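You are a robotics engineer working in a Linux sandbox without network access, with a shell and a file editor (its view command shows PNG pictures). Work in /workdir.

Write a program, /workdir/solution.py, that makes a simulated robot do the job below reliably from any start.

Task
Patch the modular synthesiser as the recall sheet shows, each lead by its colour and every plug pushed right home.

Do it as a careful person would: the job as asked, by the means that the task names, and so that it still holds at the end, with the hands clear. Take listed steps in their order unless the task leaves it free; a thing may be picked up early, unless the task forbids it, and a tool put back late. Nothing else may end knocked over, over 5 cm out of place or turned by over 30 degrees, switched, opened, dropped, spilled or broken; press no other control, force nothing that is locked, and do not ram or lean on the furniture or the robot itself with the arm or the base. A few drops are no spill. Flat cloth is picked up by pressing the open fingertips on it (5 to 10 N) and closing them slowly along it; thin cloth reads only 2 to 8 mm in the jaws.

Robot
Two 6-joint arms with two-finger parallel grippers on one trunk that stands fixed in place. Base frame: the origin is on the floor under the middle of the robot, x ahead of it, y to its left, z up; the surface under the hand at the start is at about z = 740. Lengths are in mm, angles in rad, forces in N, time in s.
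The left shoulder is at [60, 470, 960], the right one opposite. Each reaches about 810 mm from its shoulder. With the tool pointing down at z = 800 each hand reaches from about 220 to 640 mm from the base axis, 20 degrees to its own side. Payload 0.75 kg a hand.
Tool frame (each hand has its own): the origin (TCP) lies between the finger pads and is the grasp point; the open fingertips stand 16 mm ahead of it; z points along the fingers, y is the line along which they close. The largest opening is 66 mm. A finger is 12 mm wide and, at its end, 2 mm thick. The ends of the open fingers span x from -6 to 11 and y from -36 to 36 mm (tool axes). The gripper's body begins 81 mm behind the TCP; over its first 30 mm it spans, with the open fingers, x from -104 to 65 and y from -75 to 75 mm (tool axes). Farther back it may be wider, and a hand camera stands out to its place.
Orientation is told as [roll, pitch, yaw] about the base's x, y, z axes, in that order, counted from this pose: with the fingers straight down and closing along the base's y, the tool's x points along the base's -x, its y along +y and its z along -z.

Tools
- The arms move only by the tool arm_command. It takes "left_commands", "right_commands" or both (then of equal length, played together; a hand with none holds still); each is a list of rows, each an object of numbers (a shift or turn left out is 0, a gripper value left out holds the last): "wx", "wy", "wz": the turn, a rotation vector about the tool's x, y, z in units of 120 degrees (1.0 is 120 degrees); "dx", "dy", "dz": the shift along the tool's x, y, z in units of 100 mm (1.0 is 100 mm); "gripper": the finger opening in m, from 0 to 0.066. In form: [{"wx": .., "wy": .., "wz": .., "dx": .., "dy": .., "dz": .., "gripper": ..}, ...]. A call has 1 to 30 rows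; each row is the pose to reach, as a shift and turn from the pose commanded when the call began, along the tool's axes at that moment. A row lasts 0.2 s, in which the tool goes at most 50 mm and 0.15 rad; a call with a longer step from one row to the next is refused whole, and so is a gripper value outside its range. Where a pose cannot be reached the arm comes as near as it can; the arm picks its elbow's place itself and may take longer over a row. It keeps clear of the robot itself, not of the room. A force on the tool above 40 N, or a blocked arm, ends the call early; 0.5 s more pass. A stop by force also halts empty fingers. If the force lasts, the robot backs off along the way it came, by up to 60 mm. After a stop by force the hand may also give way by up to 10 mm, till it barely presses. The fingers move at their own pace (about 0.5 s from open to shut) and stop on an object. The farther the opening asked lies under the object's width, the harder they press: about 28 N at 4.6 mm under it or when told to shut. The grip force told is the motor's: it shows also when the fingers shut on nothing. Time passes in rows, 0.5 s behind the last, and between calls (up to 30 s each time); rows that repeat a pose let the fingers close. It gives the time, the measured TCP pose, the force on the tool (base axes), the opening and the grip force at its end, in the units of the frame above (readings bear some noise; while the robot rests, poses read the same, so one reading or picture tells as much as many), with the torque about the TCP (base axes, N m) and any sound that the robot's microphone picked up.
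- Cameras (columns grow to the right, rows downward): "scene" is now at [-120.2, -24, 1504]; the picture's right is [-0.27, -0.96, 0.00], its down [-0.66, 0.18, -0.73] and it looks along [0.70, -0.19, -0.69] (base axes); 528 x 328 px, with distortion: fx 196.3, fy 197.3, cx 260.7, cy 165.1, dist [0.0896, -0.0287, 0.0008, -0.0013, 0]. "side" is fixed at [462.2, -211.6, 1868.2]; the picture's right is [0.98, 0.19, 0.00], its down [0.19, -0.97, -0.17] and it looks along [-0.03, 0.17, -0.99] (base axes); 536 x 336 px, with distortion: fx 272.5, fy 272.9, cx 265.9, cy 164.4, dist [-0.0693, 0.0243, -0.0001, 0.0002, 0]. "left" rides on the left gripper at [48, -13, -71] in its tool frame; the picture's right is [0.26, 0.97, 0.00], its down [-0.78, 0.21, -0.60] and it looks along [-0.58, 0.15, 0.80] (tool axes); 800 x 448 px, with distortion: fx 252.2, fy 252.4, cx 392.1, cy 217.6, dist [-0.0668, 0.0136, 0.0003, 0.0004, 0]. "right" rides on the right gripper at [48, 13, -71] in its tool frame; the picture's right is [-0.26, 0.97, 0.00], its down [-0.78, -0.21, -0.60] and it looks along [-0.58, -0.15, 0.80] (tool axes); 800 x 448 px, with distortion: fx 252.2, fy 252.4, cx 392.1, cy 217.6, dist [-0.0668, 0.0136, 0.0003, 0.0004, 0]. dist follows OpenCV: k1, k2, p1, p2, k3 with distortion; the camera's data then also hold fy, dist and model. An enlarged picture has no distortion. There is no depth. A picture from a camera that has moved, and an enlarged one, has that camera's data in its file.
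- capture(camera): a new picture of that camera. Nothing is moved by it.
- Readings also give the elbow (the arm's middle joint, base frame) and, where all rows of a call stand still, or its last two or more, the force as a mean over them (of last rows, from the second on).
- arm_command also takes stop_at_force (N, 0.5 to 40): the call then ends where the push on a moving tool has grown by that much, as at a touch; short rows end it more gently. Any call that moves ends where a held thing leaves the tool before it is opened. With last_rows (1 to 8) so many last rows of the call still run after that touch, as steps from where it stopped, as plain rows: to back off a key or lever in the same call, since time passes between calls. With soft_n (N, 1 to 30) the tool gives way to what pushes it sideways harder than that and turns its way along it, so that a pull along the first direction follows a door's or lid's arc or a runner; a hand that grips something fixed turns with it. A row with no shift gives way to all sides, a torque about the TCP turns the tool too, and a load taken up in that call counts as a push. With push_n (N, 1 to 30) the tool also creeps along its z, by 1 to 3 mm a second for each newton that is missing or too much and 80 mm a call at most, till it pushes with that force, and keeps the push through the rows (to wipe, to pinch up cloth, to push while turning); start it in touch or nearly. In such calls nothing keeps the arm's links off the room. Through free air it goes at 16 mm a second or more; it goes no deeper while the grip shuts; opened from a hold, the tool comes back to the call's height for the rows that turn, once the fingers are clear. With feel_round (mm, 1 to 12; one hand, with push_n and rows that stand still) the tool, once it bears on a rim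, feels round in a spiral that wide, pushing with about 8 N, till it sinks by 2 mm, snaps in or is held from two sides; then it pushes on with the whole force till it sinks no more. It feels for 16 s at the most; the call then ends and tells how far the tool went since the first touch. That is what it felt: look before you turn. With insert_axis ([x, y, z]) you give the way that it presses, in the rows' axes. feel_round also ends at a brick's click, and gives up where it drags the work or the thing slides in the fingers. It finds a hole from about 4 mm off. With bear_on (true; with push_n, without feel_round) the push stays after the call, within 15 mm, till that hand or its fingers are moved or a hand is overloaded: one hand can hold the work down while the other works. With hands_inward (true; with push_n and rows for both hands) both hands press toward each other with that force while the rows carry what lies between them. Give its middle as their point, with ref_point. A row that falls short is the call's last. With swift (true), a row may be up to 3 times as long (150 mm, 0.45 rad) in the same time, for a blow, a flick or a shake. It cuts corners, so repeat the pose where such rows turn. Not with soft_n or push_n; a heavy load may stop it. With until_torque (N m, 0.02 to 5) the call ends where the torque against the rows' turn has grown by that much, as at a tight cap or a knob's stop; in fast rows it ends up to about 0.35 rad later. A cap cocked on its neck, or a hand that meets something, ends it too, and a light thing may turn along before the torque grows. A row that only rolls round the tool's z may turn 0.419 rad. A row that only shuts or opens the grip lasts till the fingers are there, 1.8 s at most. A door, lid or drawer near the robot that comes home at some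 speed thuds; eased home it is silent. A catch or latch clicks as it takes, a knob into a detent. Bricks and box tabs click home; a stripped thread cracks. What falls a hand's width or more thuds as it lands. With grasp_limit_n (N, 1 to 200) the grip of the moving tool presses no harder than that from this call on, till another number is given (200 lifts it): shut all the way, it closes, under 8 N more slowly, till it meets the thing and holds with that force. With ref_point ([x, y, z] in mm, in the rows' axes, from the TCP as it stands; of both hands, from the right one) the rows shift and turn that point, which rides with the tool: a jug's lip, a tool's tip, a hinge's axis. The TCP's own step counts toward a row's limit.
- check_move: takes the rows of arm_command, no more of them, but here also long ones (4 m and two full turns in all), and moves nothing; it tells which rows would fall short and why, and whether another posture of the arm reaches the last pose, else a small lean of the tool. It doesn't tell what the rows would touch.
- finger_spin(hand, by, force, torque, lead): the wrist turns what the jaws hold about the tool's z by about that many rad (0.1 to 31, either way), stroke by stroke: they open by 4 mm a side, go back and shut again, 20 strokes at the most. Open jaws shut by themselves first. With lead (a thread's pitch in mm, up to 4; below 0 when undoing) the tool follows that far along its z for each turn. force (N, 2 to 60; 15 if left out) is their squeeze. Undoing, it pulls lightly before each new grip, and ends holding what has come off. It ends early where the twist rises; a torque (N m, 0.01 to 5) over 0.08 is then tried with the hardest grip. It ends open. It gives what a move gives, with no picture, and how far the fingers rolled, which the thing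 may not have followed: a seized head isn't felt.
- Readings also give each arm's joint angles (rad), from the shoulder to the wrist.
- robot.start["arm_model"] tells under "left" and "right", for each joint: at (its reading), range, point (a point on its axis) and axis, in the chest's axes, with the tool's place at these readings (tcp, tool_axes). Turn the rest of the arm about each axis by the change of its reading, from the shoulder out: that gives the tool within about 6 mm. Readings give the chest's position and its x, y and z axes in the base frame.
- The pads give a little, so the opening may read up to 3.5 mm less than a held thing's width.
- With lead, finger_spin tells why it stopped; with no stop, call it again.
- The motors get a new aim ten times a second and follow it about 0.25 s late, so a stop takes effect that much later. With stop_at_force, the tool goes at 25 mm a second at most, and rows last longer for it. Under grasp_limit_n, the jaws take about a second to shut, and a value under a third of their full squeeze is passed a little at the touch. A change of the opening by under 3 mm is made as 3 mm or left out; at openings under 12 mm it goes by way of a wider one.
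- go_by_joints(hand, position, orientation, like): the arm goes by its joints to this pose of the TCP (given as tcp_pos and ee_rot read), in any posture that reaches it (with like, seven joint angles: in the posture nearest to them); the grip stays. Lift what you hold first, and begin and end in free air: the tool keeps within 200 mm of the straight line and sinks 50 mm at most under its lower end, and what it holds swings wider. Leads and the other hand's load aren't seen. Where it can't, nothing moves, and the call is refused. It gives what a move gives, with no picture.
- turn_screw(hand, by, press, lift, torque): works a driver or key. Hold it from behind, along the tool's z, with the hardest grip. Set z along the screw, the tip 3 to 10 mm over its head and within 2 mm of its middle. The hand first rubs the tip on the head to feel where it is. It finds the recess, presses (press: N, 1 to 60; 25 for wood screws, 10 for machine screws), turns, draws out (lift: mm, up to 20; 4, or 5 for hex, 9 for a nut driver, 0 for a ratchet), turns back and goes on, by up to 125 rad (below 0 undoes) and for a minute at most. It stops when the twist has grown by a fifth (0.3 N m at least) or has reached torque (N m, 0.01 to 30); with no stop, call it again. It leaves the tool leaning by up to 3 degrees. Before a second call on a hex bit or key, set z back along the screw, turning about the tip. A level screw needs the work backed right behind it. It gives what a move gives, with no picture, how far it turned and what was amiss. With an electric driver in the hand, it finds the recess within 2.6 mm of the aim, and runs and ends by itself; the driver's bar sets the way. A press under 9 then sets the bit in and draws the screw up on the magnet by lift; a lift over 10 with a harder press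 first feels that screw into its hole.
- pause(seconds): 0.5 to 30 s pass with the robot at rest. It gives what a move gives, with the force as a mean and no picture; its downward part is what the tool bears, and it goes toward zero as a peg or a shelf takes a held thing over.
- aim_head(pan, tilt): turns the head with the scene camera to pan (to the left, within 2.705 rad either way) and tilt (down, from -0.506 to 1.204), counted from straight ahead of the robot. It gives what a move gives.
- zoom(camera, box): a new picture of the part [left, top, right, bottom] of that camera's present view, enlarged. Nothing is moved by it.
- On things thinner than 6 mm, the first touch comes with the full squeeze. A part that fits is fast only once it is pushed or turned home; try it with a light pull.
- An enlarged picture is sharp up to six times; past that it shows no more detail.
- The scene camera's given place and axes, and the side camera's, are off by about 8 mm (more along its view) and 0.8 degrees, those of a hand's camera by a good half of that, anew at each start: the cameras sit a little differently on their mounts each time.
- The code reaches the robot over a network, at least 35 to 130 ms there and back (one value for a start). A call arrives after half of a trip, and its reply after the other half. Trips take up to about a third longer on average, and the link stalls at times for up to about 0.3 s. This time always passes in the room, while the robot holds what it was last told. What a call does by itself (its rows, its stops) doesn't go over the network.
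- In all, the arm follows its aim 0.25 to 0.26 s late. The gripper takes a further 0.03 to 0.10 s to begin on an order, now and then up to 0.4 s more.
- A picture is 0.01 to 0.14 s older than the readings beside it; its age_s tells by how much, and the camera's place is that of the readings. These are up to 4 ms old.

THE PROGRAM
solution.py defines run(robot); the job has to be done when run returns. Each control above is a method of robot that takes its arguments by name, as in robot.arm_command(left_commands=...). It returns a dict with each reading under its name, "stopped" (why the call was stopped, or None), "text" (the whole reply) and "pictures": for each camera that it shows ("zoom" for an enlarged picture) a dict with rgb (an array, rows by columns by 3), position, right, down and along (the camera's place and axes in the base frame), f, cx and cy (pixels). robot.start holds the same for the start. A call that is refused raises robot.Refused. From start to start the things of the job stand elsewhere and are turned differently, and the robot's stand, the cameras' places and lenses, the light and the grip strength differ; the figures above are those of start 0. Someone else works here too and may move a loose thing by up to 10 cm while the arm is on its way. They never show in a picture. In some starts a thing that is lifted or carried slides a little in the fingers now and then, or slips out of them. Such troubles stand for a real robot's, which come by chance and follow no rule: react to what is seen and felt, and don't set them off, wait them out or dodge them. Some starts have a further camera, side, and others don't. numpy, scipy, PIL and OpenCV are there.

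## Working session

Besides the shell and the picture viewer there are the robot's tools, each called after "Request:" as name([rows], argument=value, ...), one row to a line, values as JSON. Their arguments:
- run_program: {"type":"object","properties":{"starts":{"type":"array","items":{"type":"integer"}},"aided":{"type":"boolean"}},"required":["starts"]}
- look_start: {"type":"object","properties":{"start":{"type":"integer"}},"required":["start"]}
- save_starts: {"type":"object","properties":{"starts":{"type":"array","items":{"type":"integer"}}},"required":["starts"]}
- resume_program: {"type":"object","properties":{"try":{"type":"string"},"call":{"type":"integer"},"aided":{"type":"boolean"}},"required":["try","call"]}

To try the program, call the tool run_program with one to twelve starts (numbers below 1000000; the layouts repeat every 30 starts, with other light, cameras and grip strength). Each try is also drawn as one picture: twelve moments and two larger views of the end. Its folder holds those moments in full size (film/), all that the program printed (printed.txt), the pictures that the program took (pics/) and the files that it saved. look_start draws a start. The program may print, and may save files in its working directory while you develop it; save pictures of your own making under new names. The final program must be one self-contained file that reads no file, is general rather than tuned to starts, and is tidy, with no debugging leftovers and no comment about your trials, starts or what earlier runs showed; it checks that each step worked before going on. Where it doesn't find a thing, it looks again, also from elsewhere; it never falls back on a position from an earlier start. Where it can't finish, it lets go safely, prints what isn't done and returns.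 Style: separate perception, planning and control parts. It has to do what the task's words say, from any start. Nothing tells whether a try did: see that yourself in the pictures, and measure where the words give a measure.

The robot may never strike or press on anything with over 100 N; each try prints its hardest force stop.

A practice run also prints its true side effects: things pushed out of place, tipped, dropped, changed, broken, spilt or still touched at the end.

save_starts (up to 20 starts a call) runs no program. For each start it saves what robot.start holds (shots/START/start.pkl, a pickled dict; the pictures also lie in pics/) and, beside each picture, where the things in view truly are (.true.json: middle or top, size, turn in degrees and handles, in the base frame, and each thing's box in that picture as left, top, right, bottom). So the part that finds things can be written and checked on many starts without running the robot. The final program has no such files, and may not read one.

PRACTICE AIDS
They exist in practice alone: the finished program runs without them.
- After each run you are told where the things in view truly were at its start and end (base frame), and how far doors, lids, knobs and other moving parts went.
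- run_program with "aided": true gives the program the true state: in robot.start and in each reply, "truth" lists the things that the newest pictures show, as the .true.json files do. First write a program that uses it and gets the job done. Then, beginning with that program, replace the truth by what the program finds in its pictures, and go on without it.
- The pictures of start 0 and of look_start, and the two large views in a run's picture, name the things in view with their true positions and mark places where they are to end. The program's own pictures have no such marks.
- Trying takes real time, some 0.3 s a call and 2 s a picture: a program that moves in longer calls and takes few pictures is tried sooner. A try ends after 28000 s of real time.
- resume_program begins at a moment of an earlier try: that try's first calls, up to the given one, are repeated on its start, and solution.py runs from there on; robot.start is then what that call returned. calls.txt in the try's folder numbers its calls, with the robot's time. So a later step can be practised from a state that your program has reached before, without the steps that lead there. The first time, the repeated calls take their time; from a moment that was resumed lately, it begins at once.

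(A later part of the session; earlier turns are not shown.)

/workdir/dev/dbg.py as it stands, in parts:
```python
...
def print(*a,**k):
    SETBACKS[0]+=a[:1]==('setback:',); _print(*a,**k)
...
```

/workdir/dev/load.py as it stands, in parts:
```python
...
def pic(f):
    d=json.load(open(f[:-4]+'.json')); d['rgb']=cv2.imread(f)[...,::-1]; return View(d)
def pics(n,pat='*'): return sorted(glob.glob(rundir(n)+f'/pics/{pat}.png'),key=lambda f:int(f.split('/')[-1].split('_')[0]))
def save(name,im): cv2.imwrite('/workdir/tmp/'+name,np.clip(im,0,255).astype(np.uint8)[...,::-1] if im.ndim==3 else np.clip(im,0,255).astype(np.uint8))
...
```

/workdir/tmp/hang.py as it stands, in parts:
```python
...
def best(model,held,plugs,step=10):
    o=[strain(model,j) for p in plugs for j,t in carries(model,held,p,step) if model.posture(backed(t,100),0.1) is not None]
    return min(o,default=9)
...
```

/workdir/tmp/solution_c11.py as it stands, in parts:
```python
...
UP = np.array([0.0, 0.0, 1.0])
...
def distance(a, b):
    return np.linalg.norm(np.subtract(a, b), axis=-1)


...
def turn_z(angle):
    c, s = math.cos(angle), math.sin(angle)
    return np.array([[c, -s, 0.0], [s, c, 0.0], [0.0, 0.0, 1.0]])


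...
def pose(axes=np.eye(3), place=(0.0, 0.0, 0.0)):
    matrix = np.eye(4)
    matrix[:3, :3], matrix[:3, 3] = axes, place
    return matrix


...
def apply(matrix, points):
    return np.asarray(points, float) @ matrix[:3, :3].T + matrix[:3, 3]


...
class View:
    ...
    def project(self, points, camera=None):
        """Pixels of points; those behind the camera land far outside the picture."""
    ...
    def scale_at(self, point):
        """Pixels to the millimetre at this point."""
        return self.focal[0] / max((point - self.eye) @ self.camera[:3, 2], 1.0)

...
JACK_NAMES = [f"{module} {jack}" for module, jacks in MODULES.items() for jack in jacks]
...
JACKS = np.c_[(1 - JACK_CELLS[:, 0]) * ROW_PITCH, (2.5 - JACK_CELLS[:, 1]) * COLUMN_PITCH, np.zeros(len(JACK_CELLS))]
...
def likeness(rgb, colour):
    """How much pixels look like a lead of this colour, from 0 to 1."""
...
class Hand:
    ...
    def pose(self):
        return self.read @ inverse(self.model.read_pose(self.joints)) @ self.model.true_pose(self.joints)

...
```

Request:
run_program(starts=[359,896,662,831,339,701,2929,1830,2656,968,2576,1893])

```text
start 359: the program ran to its end; ended at 1353 s after 723 calls; force stops 0; side effects: none; picture: runs/069_start359/film.png
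truly, at the start (base frame, mm): yellow patch lead middle [286.0, 259.0, 743.0]; yellow patch plug middle [414.0, 252.0, 747.0], turned 77.0 degrees; yellow patch plug middle [403.0, 209.0, 747.0], turned 80.0 degrees; white patch lead middle [439.0, -448.0, 743.0]; white patch plug middle [561.0, -409.0, 747.0], turned 97.0 degrees; white patch plug middle [567.0, -453.0, 747.0], turned 97.0 degrees; blue patch lead middle [441.0, 140.0, 743.0]; blue patch plug middle [561.0, 184.0, 747.0], turned 100.0 degrees; blue patch plug middle [569.0, 140.0, 747.0], turned 100.0 degrees; green patch lead middle [400.0, -334.0, 743.0]; green patch plug middle [525.0, -306.0, 747.0], turned 92.0 degrees; green patch plug middle [526.0, -351.0, 747.0], turned 92.0 degrees; red patch lead middle [501.0, 233.0, 743.0]; red patch plug middle [614.0, 292.0, 747.0], turned 108.0 degrees; red patch plug middle [627.0, 249.0, 747.0], turned 108.0 degrees; purple patch lead middle [430.0, -586.0, 743.0]
truly, at the end (base frame, mm): yellow patch lead middle [463.0, 33.0, 925.0]; yellow patch plug middle [480.0, 50.0, 808.0], turned 90.0 degrees; yellow patch plug middle [481.0, -6.0, 808.0], turned 177.0 degrees; white patch lead middle [497.0, -32.0, 895.0]; white patch plug middle [482.0, -118.0, 808.0], turned -85.0 degrees; white patch plug middle [437.0, 49.0, 808.0], turned 33.0 degrees; blue patch lead middle [450.0, -116.0, 911.0]; blue patch plug middle [440.0, -231.0, 808.0], turned -7.0 degrees; blue patch plug middle [438.0, -7.0, 808.0], turned 168.0 degrees; green patch lead middle [419.0, -114.0, 836.0]; green patch plug middle [440.0, -175.0, 808.0], turned -7.0 degrees; green patch plug middle [482.0, -62.0, 808.0], turned -14.0 degrees; red patch lead middle [494.0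, -110.0, 906.0]; red patch plug middle [483.0, -174.0, 808.0], turned 25.0 degrees; red patch plug middle [439.0, -119.0, 808.0], turned 139.0 degrees; purple patch lead middle [433.0, -202.0, 932.0]
The synthesiser is patched.

start 896: the program ran to its end; ended at 1558 s after 747 calls; force stops 0; side effects: none; picture: runs/069_start896/film.png
truly, at the start (base frame, mm): yellow patch lead middle [331.0, 175.0, 743.0]; yellow patch plug middle [456.0, 204.0, 747.0], turned 93.0 degrees; yellow patch plug middle [458.0, 159.0, 747.0], turned 93.0 degrees; white patch lead middle [367.0, -481.0, 743.0]; white patch plug middle [492.0, -458.0, 747.0], turned 90.0 degrees; white patch plug middle [492.0, -503.0, 747.0], turned 90.0 degrees; blue patch lead middle [429.0, 103.0, 743.0]; blue patch plug middle [554.0, 130.0, 747.0], turned 92.0 degrees; blue patch plug middle [556.0, 85.0, 747.0], turned 92.0 degrees; green patch lead middle [367.0, -396.0, 743.0]; green patch plug middle [492.0, -373.0, 747.0], turned 90.0 degrees; green patch plug middle [492.0, -418.0, 747.0], turned 90.0 degrees; red patch lead middle [467.0, 243.0, 743.0]; red patch plug middle [589.0, 281.0, 747.0], turned 97.0 degrees; red patch plug middle [595.0, 237.0, 747.0], turned 97.0 degrees; purple patch lead middle [346.0, -552.0, 743.0]
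truly, at the end (base frame, mm): yellow patch lead middle [435.0, -33.0, 933.0]; yellow patch plug middle [441.0, -7.0, 808.0], turned 160.0 degrees; yellow patch plug middle [434.0, -63.0, 808.0], turned -66.0 degrees; white patch lead middle [399.0, -83.0, 922.0]; white patch plug middle [398.0, -3.0, 809.0], turned 13.0 degrees; white patch plug middle [421.0, -174.0, 808.0], turned -117.0 degrees; blue patch lead middle [361.0, -164.0, 915.0]; blue patch plug middle [392.0, -58.0, 808.0], turned -1.0 degrees; blue patch plug middle [365.0, -280.0, 808.0], turned -44.0 degrees; green patch lead middle [353.0, -146.0, 842.0]; green patch plug middle [372.0, -225.0, 808.0], turned 1.0 degrees; green patch plug middle [428.0, -119.0, 808.0], turned -57.0 degrees; red patch lead middle [409.0, -181.0, 928.0]; red patch plug middle [415.0, -230.0, 808.0], turned 20.0 degrees; red patch plug middle [379.0, -169.0, 808.0], turned 138.0 degrees; purple patch lead middle [375.0, -245.0, 932.0]
setback: the white plug is not where the right hand looked for it
setback: the right hand got a poor grip on the blue plug
The synthesiser is patched.

start 662: the program ran to its end; ended at 1607 s after 841 calls; force stops 0; side effects: none; picture: runs/069_start662/film.png
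truly, at the start (base frame, mm): yellow patch lead middle [316.0, 280.0, 743.0]; yellow patch plug middle [443.0, 302.0, 747.0], turned 90.0 degrees; yellow patch plug middle [443.0, 257.0, 747.0], turned 90.0 degrees; white patch lead middle [456.0, -288.0, 746.0]; white patch plug middle [573.0, -255.0, 747.0], turned 62.0 degrees; white patch plug middle [552.0, -294.0, 747.0], turned 62.0 degrees; blue patch lead middle [379.0, 201.0, 743.0]; blue patch plug middle [506.0, 190.0, 747.0], turned 75.0 degrees; blue patch plug middle [494.0, 146.0, 747.0], turned 75.0 degrees; green patch lead middle [333.0, -256.0, 743.0]; green patch plug middle [460.0, -253.0, 747.0], turned 81.0 degrees; green patch plug middle [453.0, -297.0, 747.0], turned 85.0 degrees; red patch lead middle [308.0, 405.0, 743.0]; red patch plug middle [435.0, 395.0, 747.0], turned 75.0 degrees; red patch plug middle [423.0, 351.0, 747.0], turned 75.0 degrees; purple patch lead middle [338.0, -448.0, 743.0]
truly, at the end (base frame, mm): yellow patch lead middle [365.0, 41.0, 888.0]; yellow patch plug middle [311.0, 85.0, 808.0], turned 144.0 degrees; yellow patch plug middle [315.0, 29.0, 808.0], turned 70.0 degrees; white patch lead middle [249.0, -36.0, 826.0]; white patch plug middle [268.0, 81.0, 808.0], turned 115.0 degrees; white patch plug middle [323.0, -83.0, 808.0], turned -12.0 degrees; blue patch lead middle [274.0, -93.0, 884.0]; blue patch plug middle [289.0, -198.0, 808.0], turned 79.0 degrees; blue patch plug middle [272.0, 25.0, 808.0], turned 101.0 degrees; green patch lead middle [358.0, -81.0, 893.0]; green patch plug middle [285.0, -142.0, 808.0], turned -32.0 degrees; green patch plug middle [319.0, -27.0, 808.0], turned 165.0 degrees; red patch lead middle [250.0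, -121.0, 849.0]; red patch plug middle [281.0, -86.0, 808.0], turned 82.0 degrees; red patch plug middle [328.0, -139.0, 808.0], turned 44.0 degrees; purple patch lead middle [296.0, -160.0, 932.0]
setback: the white plug has turned in the fingers
setback: no posture was found to take the white plug
setback: the white plug is not where the left hand looked for it
setback: the green plug has turned in the fingers
setback: the right hand can't reach [ 290.   30. 1419.]
The synthesiser is patched.

start 831: the program ran to its end; ended at 1358 s after 709 calls; force stops 0; side effects: none; picture: runs/069_start831/film.png
truly, at the start (base frame, mm): yellow patch lead middle [408.0, 178.0, 743.0]; yellow patch plug middle [527.0, 226.0, 747.0], turned 102.0 degrees; yellow patch plug middle [536.0, 182.0, 747.0], turned 102.0 degrees; white patch lead middle [327.0, -421.0, 743.0]; white patch plug middle [454.0, -404.0, 747.0], turned 87.0 degrees; white patch plug middle [452.0, -448.0, 747.0], turned 82.0 degrees; blue patch lead middle [269.0, 140.0, 744.0]; blue patch plug middle [391.0, 179.0, 747.0], turned 90.0 degrees; blue patch plug middle [397.0, 131.0, 747.0], turned 97.0 degrees; green patch lead middle [322.0, -326.0, 743.0]; green patch plug middle [448.0, -305.0, 747.0], turned 89.0 degrees; green patch plug middle [447.0, -350.0, 747.0], turned 89.0 degrees; red patch lead middle [401.0, 340.0, 743.0]; red patch plug middle [527.0, 359.0, 747.0], turned 89.0 degrees; red patch plug middle [526.0, 314.0, 747.0], turned 89.0 degrees; purple patch lead middle [431.0, -465.0, 743.0]
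truly, at the end (base frame, mm): yellow patch lead middle [304.0, 50.0, 856.0]; yellow patch plug middle [347.0, 47.0, 808.0], turned 55.0 degrees; yellow patch plug middle [349.0, -9.0, 808.0], turned 147.0 degrees; white patch lead middle [327.0, -17.0, 861.0]; white patch plug middle [304.0, 45.0, 808.0], turned -23.0 degrees; white patch plug middle [352.0, -121.0, 808.0], turned -86.0 degrees; blue patch lead middle [334.0, -122.0, 894.0]; blue patch plug middle [313.0, -235.0, 808.0], turned 63.0 degrees; blue patch plug middle [306.0, -11.0, 808.0], turned 156.0 degrees; green patch lead middle [390.0, -137.0, 885.0]; green patch plug middle [311.0, -179.0, 808.0], turned -105.0 degrees; green patch plug middle [351.0, -66.0, 808.0], turned 97.0 degrees; red patch lead middle [379.0, -125.0, 894.0]; red patch plug middle [354.0, -178.0, 808.0], turned 23.0 degrees; red patch plug middle [309.0, -123.0, 808.0], turned 137.0 degrees; purple patch lead middle [270.0, -212.0, 910.0]
setback: the left hand got a poor grip on the purple plug
The synthesiser is patched.

start 339: the program ran to its end; ended at 1788 s after 1001 calls; force stops 0; side effects: none; picture: runs/069_start339/film.png
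truly, at the start (base frame, mm): yellow patch lead middle [344.0, 341.0, 743.0]; yellow patch plug middle [471.0, 356.0, 747.0], turned 87.0 degrees; yellow patch plug middle [468.0, 311.0, 747.0], turned 87.0 degrees; white patch lead middle [513.0, -233.0, 743.0]; white patch plug middle [639.0, -210.0, 747.0], turned 90.0 degrees; white patch plug middle [639.0, -255.0, 747.0], turned 90.0 degrees; blue patch lead middle [467.0, 95.0, 743.0]; blue patch plug middle [573.0, 167.0, 747.0], turned 115.0 degrees; blue patch plug middle [591.0, 126.0, 747.0], turned 115.0 degrees; green patch lead middle [343.0, -260.0, 743.0]; green patch plug middle [470.0, -238.0, 747.0], turned 86.0 degrees; green patch plug middle [468.0, -282.0, 747.0], turned 90.0 degrees; red patch lead middle [445.0, 434.0, 743.0]; red patch plug middle [571.0, 454.0, 747.0], turned 89.0 degrees; red patch plug middle [570.0, 409.0, 747.0], turned 89.0 degrees; purple patch lead middle [525.0, -349.0, 743.0]
truly, at the end (base frame, mm): yellow patch lead middle [386.0, 146.0, 928.0]; yellow patch plug middle [372.0, 105.0, 808.0], turned 9.0 degrees; yellow patch plug middle [356.0, 159.0, 808.0], turned 125.0 degrees; white patch lead middle [339.0, 63.0, 921.0]; white patch plug middle [315.0, 147.0, 808.0], turned 136.0 degrees; white patch plug middle [403.0, -2.0, 808.0], turned -62.0 degrees; blue patch lead middle [370.0, -19.0, 894.0]; blue patch plug middle [393.0, -122.0, 808.0], turned -110.0 degrees; blue patch plug middle [331.0, 93.0, 808.0], turned -60.0 degrees; green patch lead middle [405.0, -14.0, 848.0]; green patch plug middle [388.0, 52.0, 808.0], turned -68.0 degrees; green patch plug middle [378.0, -68.0, 808.0], turned -84.0 degrees; red patch lead middle [374.0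, -55.0, 928.0]; red patch plug middle [362.0, -14.0, 808.0], turned 133.0 degrees; red patch plug middle [419.0, -56.0, 808.0], turned 103.0 degrees; purple patch lead middle [373.0, -138.0, 910.0]
setback: the white plug does not show in the right hand
setback: the white plug does not show in the right hand
setback: the red plug did not go home in FILTER IN
setback: the red plug does not find the hole
setback: something holds the left hand back
setback: the blue lead did not come out from under the synthesiser
setback: the synthesiser has been shifted
setback: the left hand got a poor grip on the blue plug
setback: the synthesiser has been shifted
setback: the blue plug has turned in the fingers
setback: the right hand got a poor grip on the blue plug
setback: the right hand does not hold the blue plug
The synthesiser is patched.

start 701: the program ran to its end; ended at 1403 s after 692 calls; force stops 0; side effects: none; picture: runs/069_start701/film.png
truly, at the start (base frame, mm): yellow patch lead middle [449.0, 266.0, 743.0]; yellow patch plug middle [573.0, 304.0, 747.0], turned 97.0 degrees; yellow patch plug middle [576.0, 255.0, 747.0], turned 91.0 degrees; white patch lead middle [417.0, -381.0, 743.0]; white patch plug middle [542.0, -358.0, 747.0], turned 90.0 degrees; white patch plug middle [542.0, -403.0, 747.0], turned 90.0 degrees; blue patch lead middle [536.0, 217.0, 744.0]; blue patch plug middle [658.0, 178.0, 747.0], turned 61.0 degrees; blue patch plug middle [637.0, 139.0, 747.0], turned 61.0 degrees; green patch lead middle [449.0, -273.0, 743.0]; green patch plug middle [576.0, -264.0, 747.0], turned 84.0 degrees; green patch plug middle [571.0, -308.0, 747.0], turned 84.0 degrees; red patch lead middle [370.0, 464.0,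 743.0]; red patch plug middle [489.0, 418.0, 747.0], turned 59.0 degrees; red patch plug middle [466.0, 380.0, 747.0], turned 59.0 degrees; purple patch lead middle [495.0, -543.0, 743.0]
truly, at the end (base frame, mm): yellow patch lead middle [424.0, 64.0, 930.0]; yellow patch plug middle [415.0, 19.0, 808.0], turned 9.0 degrees; yellow patch plug middle [415.0, 75.0, 808.0], turned 147.0 degrees; white patch lead middle [431.0, -8.0, 908.0]; white patch plug middle [415.0, -93.0, 808.0], turned -128.0 degrees; white patch plug middle [372.0, 75.0, 808.0], turned 83.0 degrees; blue patch lead middle [402.0, -94.0, 905.0]; blue patch plug middle [372.0, 19.0, 808.0], turned -136.0 degrees; blue patch plug middle [372.0, -205.0, 808.0], turned 100.0 degrees; green patch lead middle [446.0, -116.0, 839.0]; green patch plug middle [372.0, -149.0, 808.0], turned -137.0 degrees; green patch plug middle [415.0, -37.0, 808.0], turned 84.0 degrees; red patch lead middle [422.0, -86.0, 910.0]; red patch plug middle [372.0, -93.0, 808.0], turned 122.0 degrees; red patch plug middle [415.0, -149.0, 808.0], turned 28.0 degrees; purple patch lead middle [373.0, -166.0, 931.0]
The synthesiser is patched.

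start 2929: the program ran to its end; ended at 1344 s after 698 calls; force stops 0; side effects: none; picture: runs/069_start2929/film.png
truly, at the start (base frame, mm): yellow patch lead middle [332.0, 323.0, 743.0]; yellow patch plug middle [457.0, 351.0, 747.0], turned 93.0 degrees; yellow patch plug middle [459.0, 306.0, 747.0], turned 93.0 degrees; white patch lead middle [321.0, -330.0, 743.0]; white patch plug middle [447.0, -306.0, 747.0], turned 90.0 degrees; white patch plug middle [447.0, -351.0, 747.0], turned 90.0 degrees; blue patch lead middle [307.0, 232.0, 743.0]; blue patch plug middle [431.0, 264.0, 747.0], turned 95.0 degrees; blue patch plug middle [435.0, 219.0, 747.0], turned 95.0 degrees; green patch lead middle [274.0, -262.0, 743.0]; green patch plug middle [392.0, -211.0, 747.0], turned 103.0 degrees; green patch plug middle [402.0, -255.0, 747.0], turned 103.0 degrees; red patch lead middle [364.0, 444.0, 743.0]; red patch plug middle [489.0, 470.0, 747.0], turned 92.0 degrees; red patch plug middle [490.0, 425.0, 747.0], turned 92.0 degrees; purple patch lead middle [383.0, -428.0, 743.0]
truly, at the end (base frame, mm): yellow patch lead middle [306.0, 73.0, 870.0]; yellow patch plug middle [342.0, 93.0, 808.0], turned -10.0 degrees; yellow patch plug middle [342.0, 148.0, 808.0], turned 145.0 degrees; white patch lead middle [363.0, 64.0, 862.0]; white patch plug middle [343.0, -20.0, 808.0], turned -88.0 degrees; white patch plug middle [299.0, 148.0, 808.0], turned 30.0 degrees; blue patch lead middle [292.0, -35.0, 886.0]; blue patch plug middle [300.0, -132.0, 808.0], turned 110.0 degrees; blue patch plug middle [299.0, 92.0, 808.0], turned 127.0 degrees; green patch lead middle [381.0, -35.0, 884.0]; green patch plug middle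 [300.0, -76.0, 808.0], turned -91.0 degrees; green patch plug middle [342.0, 36.0, 808.0], turned 100.0 degrees; red patch lead middle [299.0, -65.0, 906.0]; red patch plug middle [343.0, -76.0, 808.0], turned 31.0 degrees; red patch plug middle [300.0, -20.0, 808.0], turned 117.0 degrees; purple patch lead middle [282.0, -146.0, 838.0]
setback: the synthesiser has been shifted
setback: the synthesiser has been shifted
setback: the right hand can't look at [303. 144. 820.]
The synthesiser is patched.

start 1830: the program ran to its end; ended at 1270 s after 688 calls; force stops 0; side effects: none; picture: runs/069_start1830/film.png
truly, at the start (base frame, mm): yellow patch lead middle [496.0, 216.0, 743.0]; yellow patch plug middle [605.0, 281.0, 747.0], turned 108.0 degrees; yellow patch plug middle [629.0, 224.0, 747.0], turned 102.0 degrees; white patch lead middle [424.0, -382.0, 743.0]; white patch plug middle [550.0, -355.0, 747.0], turned 92.0 degrees; white patch plug middle [551.0, -400.0, 747.0], turned 92.0 degrees; blue patch lead middle [412.0, 184.0, 744.0]; blue patch plug middle [533.0, 229.0, 747.0], turned 101.0 degrees; blue patch plug middle [539.0, 184.0, 747.0], turned 99.0 degrees; green patch lead middle [370.0, -286.0, 743.0]; green patch plug middle [496.0, -264.0, 747.0], turned 89.0 degrees; green patch plug middle [496.0, -309.0, 747.0], turned 89.0 degrees; red patch lead middle [363.0, 387.0, 743.0]; red patch plug middle [489.0, 408.0, 747.0], turned 89.0 degrees; red patch plug middle [488.0, 363.0, 747.0], turned 89.0 degrees; purple patch lead middle [317.0, -510.0, 743.0]
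truly, at the end (base frame, mm): yellow patch lead middle [500.0, 47.0, 857.0]; yellow patch plug middle [495.0, 36.0, 811.0], turned 45.0 degrees; yellow patch plug middle [490.0, 92.0, 808.0], turned 81.0 degrees; white patch lead middle [511.0, 24.0, 847.0]; white patch plug middle [506.0, -75.0, 808.0], turned -35.0 degrees; white patch plug middle [447.0, 88.0, 808.0], turned 34.0 degrees; blue patch lead middle [443.0, -89.0, 868.0]; blue patch plug middle [474.0, -191.0, 808.0], turned 86.0 degrees; blue patch plug middle [453.0, 32.0, 808.0], turned 90.0 degrees; green patch lead middle [445.0, -79.0, 839.0]; green patch plug middle [469.0, -135.0, 808.0], turned 22.0 degrees; green patch plug middle [501.0, -19.0, 808.0], turned -1.0 degrees; red patch lead middle [514.0, -70.0, 913.0]; red patch plug middle [512.0, -131.0, 808.0], turned 22.0 degrees; red patch plug middle [463.0, -79.0, 808.0], turned 149.0 degrees; purple patch lead middle [465.0, -160.0, 929.0]
The synthesiser is patched.

start 2656: the program ran to its end; ended at 1291 s after 652 calls; force stops 0; side effects: none; picture: runs/069_start2656/film.png
truly, at the start (base frame, mm): yellow patch lead middle [282.0, 328.0, 743.0]; yellow patch plug middle [407.0, 357.0, 747.0], turned 93.0 degrees; yellow patch plug middle [409.0, 312.0, 747.0], turned 93.0 degrees; white patch lead middle [321.0, -338.0, 743.0]; white patch plug middle [446.0, -312.0, 747.0], turned 91.0 degrees; white patch plug middle [447.0, -357.0, 747.0], turned 91.0 degrees; blue patch lead middle [317.0, 245.0, 743.0]; blue patch plug middle [442.0, 268.0, 747.0], turned 90.0 degrees; blue patch plug middle [442.0, 222.0, 747.0], turned 90.0 degrees; green patch lead middle [328.0, -265.0, 743.0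]; green patch plug middle [445.0, -213.0, 747.0], turned 104.0 degrees; green patch plug middle [455.0, -257.0, 747.0], turned 104.0 degrees; red patch lead middle [267.0, 482.0, 743.0]; red patch plug middle [394.0, 475.0, 747.0], turned 77.0 degrees; red patch plug middle [384.0, 432.0, 747.0], turned 77.0 degrees; purple patch lead middle [388.0, -427.0, 743.0]
truly, at the end (base frame, mm): yellow patch lead middle [396.0, 130.0, 931.0]; yellow patch plug middle [381.0, 93.0, 808.0], turned -36.0 degrees; yellow patch plug middle [383.0, 149.0, 808.0], turned -166.0 degrees; white patch lead middle [390.0, 68.0, 916.0]; white patch plug middle [376.0, -18.0, 808.0], turned -115.0 degrees; white patch plug middle [340.0, 151.0, 808.0], turned 126.0 degrees; blue patch lead middle [361.0, -14.0, 899.0]; blue patch plug middle [328.0, -129.0, 808.0], turned 21.0 degrees; blue patch plug middle [338.0, 95.0, 808.0], turned 139.0 degrees; green patch lead middle [365.0, -61.0, 832.0]; green patch plug middle [378.0, 37.0, 808.0], turned -106.0 degrees; green patch plug middle [330.0, -73.0, 808.0], turned 86.0 degrees; red patch lead middle [399.0, -18.0, 898.0]; red patch plug middle [373.0, -74.0, 808.0], turned 28.0 degrees; red patch plug middle [333.0, -17.0, 808.0], turned 141.0 degrees; purple patch lead middle [324.0, -125.0, 852.0]
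The synthesiser is patched.

start 968: the program ran to its end; ended at 1584 s after 855 calls; force stops 0; side effects: none; picture: runs/069_start968/film.png
truly, at the start (base frame, mm): yellow patch lead middle [472.0, 217.0, 743.0]; yellow patch plug middle [587.0, 273.0, 747.0], turned 106.0 degrees; yellow patch plug middle [600.0, 230.0, 747.0], turned 106.0 degrees; white patch lead middle [383.0, -393.0, 743.0]; white patch plug middle [506.0, -361.0, 747.0], turned 94.0 degrees; white patch plug middle [510.0, -405.0, 747.0], turned 94.0 degrees; blue patch lead middle [367.0, 171.0, 744.0]; blue patch plug middle [480.0, 235.0, 747.0], turned 105.0 degrees; blue patch plug middle [494.0, 183.0, 747.0], turned 106.0 degrees; green patch lead middle [456.0, -227.0, 743.0]; green patch plug middle [582.0, -249.0, 747.0], turned 70.0 degrees; green patch plug middle [566.0, -291.0, 747.0], turned 70.0 degrees; red patch lead middle [267.0, 484.0, 743.0]; red patch plug middle [386.0, 439.0, 747.0], turned 59.0 degrees; red patch plug middle [363.0, 400.0, 747.0], turned 59.0 degrees; purple patch lead middle [303.0, -551.0, 743.0]
truly, at the end (base frame, mm): yellow patch lead middle [450.0, 57.0, 920.0]; yellow patch plug middle [419.0, 20.0, 808.0], turned 39.0 degrees; yellow patch plug middle [418.0, 76.0, 808.0], turned 104.0 degrees; white patch lead middle [443.0, -4.0, 898.0]; white patch plug middle [419.0, -92.0, 808.0], turned -125.0 degrees; white patch plug middle [376.0, 76.0, 808.0], turned 74.0 degrees; blue patch lead middle [342.0, -90.0, 861.0]; blue patch plug middle [376.0, 20.0, 808.0], turned 165.0 degrees; blue patch plug middle [377.0, -204.0, 808.0], turned -133.0 degrees; green patch lead middle [358.0, -52.0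, 831.0]; green patch plug middle [419.0, -36.0, 808.0], turned 91.0 degrees; green patch plug middle [377.0, -148.0, 808.0], turned -125.0 degrees; red patch lead middle [390.0, -123.0, 933.0]; red patch plug middle [376.0, -92.0, 807.0], turned 107.0 degrees; red patch plug middle [420.0, -148.0, 808.0], turned 28.0 degrees; purple patch lead middle [365.0, -181.0, 928.0]
setback: the green plug has turned in the fingers
setback: something holds the left hand back
setback: something holds the left hand back
setback: something holds the left hand back
setback: something holds the left hand back
setback: something holds the left hand back
setback: something holds the left hand back
setback: something holds the left hand back
setback: something holds the left hand back
setback: something holds the left hand back
setback: something holds the left hand back
setback: something holds the left hand back
setback: the synthesiser has been shifted
setback: the white plug does not find the hole
The synthesiser is patched.

start 2576: the program ran to its end; ended at 1543 s after 783 calls; force stops 0; side effects: none; picture: runs/069_start2576/film.png
truly, at the start (base frame, mm): yellow patch lead middle [331.0, 175.0, 743.0]; yellow patch plug middle [456.0, 204.0, 747.0], turned 93.0 degrees; yellow patch plug middle [458.0, 159.0, 747.0], turned 93.0 degrees; white patch lead middle [367.0, -481.0, 743.0]; white patch plug middle [492.0, -457.0, 747.0], turned 90.0 degrees; white patch plug middle [492.0, -502.0, 747.0], turned 90.0 degrees; blue patch lead middle [429.0, 103.0, 743.0]; blue patch plug middle [554.0, 130.0, 747.0], turned 92.0 degrees; blue patch plug middle [556.0, 85.0, 747.0], turned 92.0 degrees; green patch lead middle [367.0, -396.0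, 743.0]; green patch plug middle [492.0, -372.0, 747.0], turned 90.0 degrees; green patch plug middle [492.0, -417.0, 747.0], turned 90.0 degrees; red patch lead middle [467.0, 243.0, 743.0]; red patch plug middle [589.0, 281.0, 747.0], turned 97.0 degrees; red patch plug middle [595.0, 237.0, 747.0], turned 97.0 degrees; purple patch lead middle [346.0, -552.0, 743.0]
truly, at the end (base frame, mm): yellow patch lead middle [407.0, -25.0, 922.0]; yellow patch plug middle [441.0, -8.0, 808.0], turned 158.0 degrees; yellow patch plug middle [434.0, -63.0, 808.0], turned -57.0 degrees; white patch lead middle [461.0, -79.0, 875.0]; white patch plug middle [421.0, -174.0, 808.0], turned -76.0 degrees; white patch plug middle [398.0, -2.0, 808.0], turned 20.0 degrees; blue patch lead middle [352.0, -166.0, 874.0]; blue patch plug middle [392.0, -58.0, 808.0], turned 157.0 degrees; blue patch plug middle [365.0, -280.0, 808.0], turned -175.0 degrees; green patch lead middle [343.0, -140.0, 856.0]; green patch plug middle [372.0, -225.0, 808.0], turned 18.0 degrees; green patch plug middle [428.0, -119.0, 809.0], turned -55.0 degrees; red patch lead middle [378.0, -197.0, 925.0]; red patch plug middle [415.0, -230.0, 808.0], turned 78.0 degrees; red patch plug middle [378.0, -169.0, 808.0], turned 137.0 degrees; purple patch lead middle [344.0, -272.0, 924.0]
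setback: something holds the right hand back
setback: something holds the right hand back
setback: something holds the right hand back
setback: something holds the right hand back
setback: something holds the right hand back
setback: something holds the right hand back
setback: something holds the left hand back
setback: the right hand got a poor grip on the purple plug
setback: a free move was cut short (stopped in row 12 (right hand): the arm was blocked (arm near the robot's body); the commanded pose is now the measured one)
setback: no clear way was found
The synthesiser is patched.

start 1893: the program ran to its end; ended at 1502 s after 757 calls; force stops 0; side effects: none; picture: runs/069_start1893/film.png
truly, at the start (base frame, mm): yellow patch lead middle [432.0, 242.0, 743.0]; yellow patch plug middle [538.0, 220.0, 747.0], turned 92.0 degrees; yellow patch plug middle [540.0, 175.0, 747.0], turned 92.0 degrees; white patch lead middle [303.0, -394.0, 743.0]; white patch plug middle [425.0, -357.0, 747.0], turned 96.0 degrees; white patch plug middle [430.0, -402.0, 747.0], turned 96.0 degrees; blue patch lead middle [317.0, 228.0, 743.0]; blue patch plug middle [445.0, 218.0, 747.0], turned 79.0 degrees; blue patch plug middle [434.0, 175.0, 747.0], turned 76.0 degrees; green patch lead middle [315.0, -292.0, 743.0]; green patch plug middle [441.0, -273.0, 747.0], turned 88.0 degrees; green patch plug middle [440.0, -318.0, 747.0], turned 88.0 degrees; red patch lead middle [260.0, 323.0, 743.0]; red patch plug middle [367.0, 393.0, 747.0], turned 113.0 degrees; red patch plug middle [385.0, 352.0, 747.0], turned 113.0 degrees; purple patch lead middle [433.0, -468.0, 743.0]
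truly, at the end (base frame, mm): yellow patch lead middle [294.0, 81.0, 882.0]; yellow patch plug middle [353.0, 33.0, 808.0], turned 15.0 degrees; yellow patch plug middle [349.0, 89.0, 808.0], turned 144.0 degrees; white patch lead middle [372.0, 10.0, 895.0]; white patch plug middle [362.0, -79.0, 808.0], turned -84.0 degrees; white patch plug middle [306.0, 85.0, 808.0], turned 31.0 degrees; blue patch lead middle [361.0, -77.0, 895.0]; blue patch plug middle [327.0, -193.0, 808.0], turned -71.0 degrees; blue patch plug middle [310.0, 29.0, 808.0], turned 152.0 degrees; green patch lead middle [402.0, -99.0, 854.0]; green patch plug middle [323.0, -138.0, 808.0], turned -113.0 degrees; green patch plug middle [357.0, -23.0, 808.0], turned 102.0 degrees; red patch lead middle [283.0, -147.0, 847.0]; red patch plug middle [319.0, -82.0, 808.0], turned 118.0 degrees; red patch plug middle [366.0, -135.0, 808.0], turned 39.0 degrees; purple patch lead middle [328.0, -145.0, 928.0]
setback: no posture was found to take the yellow plug
setback: something holds the right hand back
setback: something holds the right hand back
setback: something holds the right hand back
setback: the blue plug has slid in the fingers
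The synthesiser is patched.
```

```bash
cd /workdir; python3 - <<'EOF'
from PIL import Image, ImageDraw
import glob,json
order=[359,896,662,831,339,701,2929,1830,2656,968,2576,1893]
M=Image.new('RGB',(4*470,3*330))
for i,n in enumerate(order):
    im=Image.open(f'runs/069_start{n}/film.png').convert('RGB')
    if i==0: print(im.size)
im.save('tmp/one.png')
EOF
ls runs/069_start1830/ runs/069_start1830/pics | tail -25; tail -40 runs/069_start1830/calls.txt
```

```text
(1280, 1000)
729_zoom.png
730_zoom.json
730_zoom.png
731_zoom.json
731_zoom.png
732_zoom.json
732_zoom.png
733_zoom.json
733_zoom.png
734_zoom.json
734_zoom.png
737_zoom.json
737_zoom.png
738_right.json
738_right.png
739_zoom.json
739_zoom.png
740_zoom.json
740_zoom.png
743_zoom.json
743_zoom.png
744_left.json
744_left.png
745_zoom.json
745_zoom.png
649 1220.3 s arm_command
650 1223.3 s arm_command
651 1224.3 s arm_command
652 1225.7 s arm_command
653 1227.1 s arm_command
654 1228.3 s arm_command
655 1229.5 s arm_command
656 1230.7 s arm_command
657 1232.1 s arm_command
658 1237.2 s arm_command
659 1241.8 s arm_command
660 1244.8 s arm_command
661 1248.4 s arm_command
662 1248.5 s zoom
663 1249.0 s capture
664 1249.5 s zoom
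665 1249.8 s zoom
666 1250.0 s zoom
667 1250.3 s zoom
668 1250.5 s zoom
669 1250.8 s zoom
670 1251.0 s zoom
671 1251.3 s zoom
672 1251.5 s zoom
673 1251.8 s zoom
674 1252.0 s zoom
675 1252.2 s zoom
676 1252.5 s zoom
677 1255.9 s arm_command
678 1258.9 s arm_command
679 1259.0 s zoom
680 1259.5 s capture
681 1260.0 s zoom
682 1260.3 s zoom
683 1263.2 s arm_command
684 1266.0 s arm_command
685 1266.1 s zoom
686 1266.5 s capture
687 1267.1 s zoom
688 1269.8 s arm_command
```

View /workdir/runs/069_start1830/film.png

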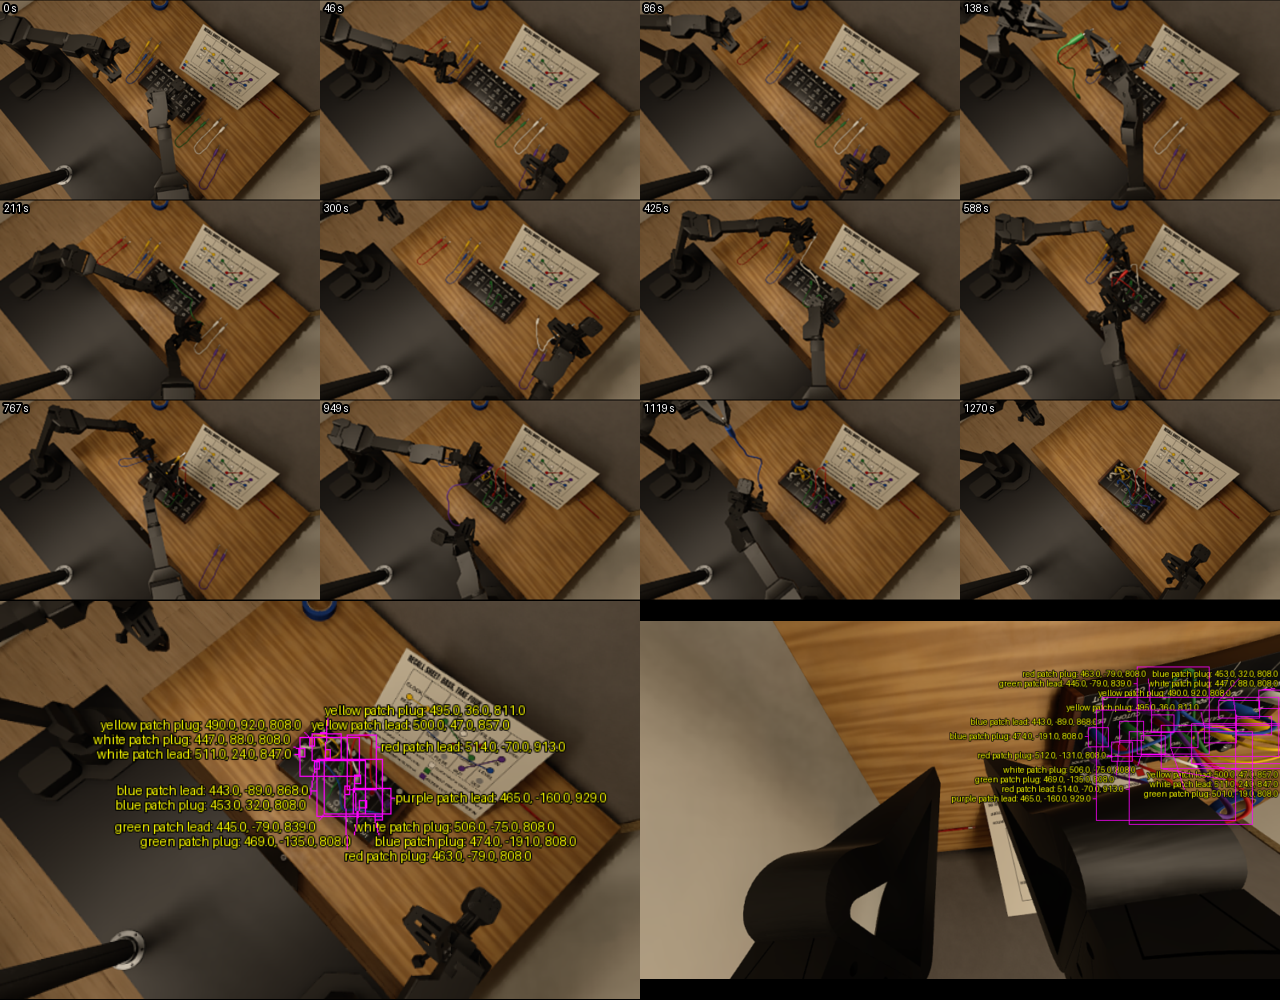

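```bash
cd /workdir; cmp solution.py tmp/solution_c11.py && cmp solution.py runs/069_start359/solution.py && echo "solution.py is the file that ran"; cat > tmp/check.py <<'EOF'
exec(open('/workdir/dev/load.py').read())
from PIL import Image, ImageDraw
# true plug places at the end, in the order of the jacks 0,2 | 1,6 | 3,13 | 4,10 | 7,9 (either way round within a colour)
T={359:[480,50,481,-6,482,-118,437,49,440,-231,438,-7,440,-175,482,-62,483,-174,439,-119],
896:[441,-7,434,-63,398,-3,421,-174,392,-58,365,-280,372,-225,428,-119,415,-230,379,-169],
662:[311,85,315,29,268,81,323,-83,289,-198,272,25,285,-142,319,-27,281,-86,328,-139],
831:[347,47,349,-9,304,45,352,-121,313,-235,306,-11,311,-179,351,-66,354,-178,309,-123],
339:[372,105,356,159,315,147,403,-2,393,-122,331,93,388,52,378,-68,362,-14,419,-56],
701:[415,19,415,75,415,-93,372,75,372,19,372,-205,372,-149,415,-37,372,-93,415,-149],
2929:[342,93,342,148,343,-20,299,148,300,-132,299,92,300,-76,342,36,343,-76,300,-20],
1830:[495,36,490,92,506,-75,447,88,474,-191,453,32,469,-135,501,-19,512,-131,463,-79],
2656:[381,93,383,149,376,-18,340,151,328,-129,338,95,378,37,330,-73,373,-74,333,-17],
968:[419,20,418,76,419,-92,376,76,376,20,377,-204,419,-36,377,-148,376,-92,420,-148],
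2576:[441,-8,434,-63,421,-174,398,-2,392,-58,365,-280,372,-225,428,-119,415,-230,378,-169],
1893:[353,33,349,89,362,-79,306,85,327,-193,310,29,323,-138,357,-23,319,-82,366,-135]}
J=[0,2,1,6,3,13,4,10,7,9]; M=Image.new('RGB',(6*300,4*260))
for i,(n,p) in enumerate(T.items()):
    p=np.array(p,float).reshape(5,2,2); p=np.array([q[np.argsort(-q[:,1])] for q in p]).reshape(10,2)
    a,b=JACKS[J,:2]@[1,1j],p@[1,1j]; r=np.sum((b-b.mean())*np.conj(a-a.mean())); r/=abs(r); o=b.mean()-r*a.mean()
    P=pose(turn_z(np.angle(r)),[o.real,o.imag,800.]); print(n,'panel',P[:2,3].round(),round(np.degrees(np.angle(r)),1),'worst misfit',np.abs(r*a+o-b).max().round(1))
    fs=pics(f'69.{n}','*_zoom')[-30:]
    for k,j in enumerate((11,12)):
        t=apply(P,JACKS[j])+35*UP; best=None
        for f in fs:
            d=json.load(open(f[:-3]+'json')); w=t-d['position']
            if d['position'][2]>1400 or w@d['along']<50: continue
            v=pic(f); e=distance(v.project(t),v.size/2)/v.scale_at(t)
            if e<26:
                im=v.rgb; s=likeness(im[:,im.shape[1]//3:2*im.shape[1]//3],'purple').mean()-e/400
                if best is None or s>best[0]: best=(s,f)
        if best:
            im=Image.open(best[1]).convert('RGB'); W,H=im.size; im=im.crop((W//2-H*15//26,0,W//2+H*15//26,H)).resize((300,260)).point(lambda x:int(255*(x/255)**0.55))
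            ImageDraw.Draw(im).text((4,4),f'{n} {JACK_NAMES[j]}',fill=(255,255,0)); M.paste(im,((2*i+k)%6*300,(2*i+k)//6*260))
M.save('/workdir/tmp/purple.png')
EOF
python3 tmp/check.py
```

```text
solution.py is the file that ran
359 panel [439. -91.] 0.7 worst misfit 0.6
896 panel [ 382. -141.] -6.7 worst misfit 0.7
662 panel [279. -58.] 4.4 worst misfit 0.5
831 panel [308. -95.] 1.8 worst misfit 0.6
339 panel [354.  13.] 16.2 worst misfit 0.6
701 panel [372. -65.] 0.0 worst misfit 0.0
2929 panel [300.   8.] 0.3 worst misfit 0.8
1830 panel [461. -51.] 5.6 worst misfit 0.5
2656 panel [334.  11.] -2.5 worst misfit 0.7
968 panel [376. -64.] 0.3 worst misfit 0.6
2576 panel [ 382. -141.] -6.8 worst misfit 0.6
1893 panel [317. -54.] 4.4 worst misfit 0.8
```

View /workdir/tmp/purple.png

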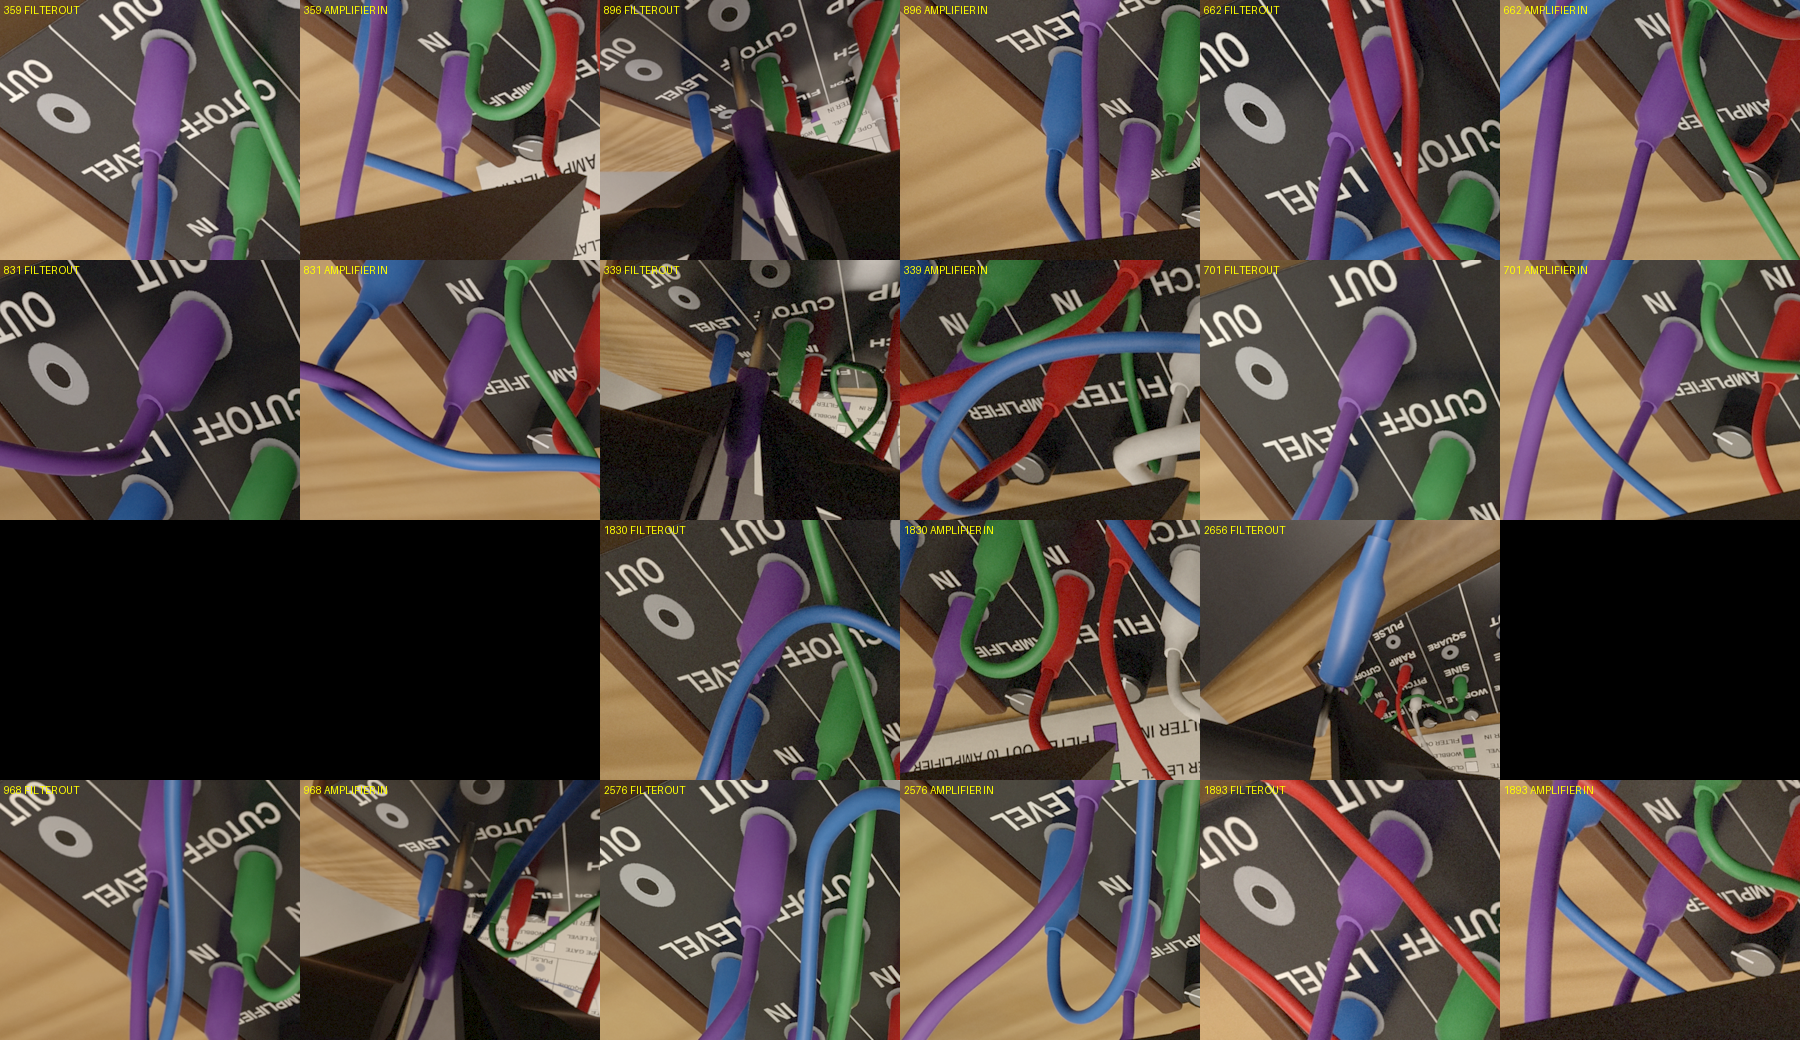

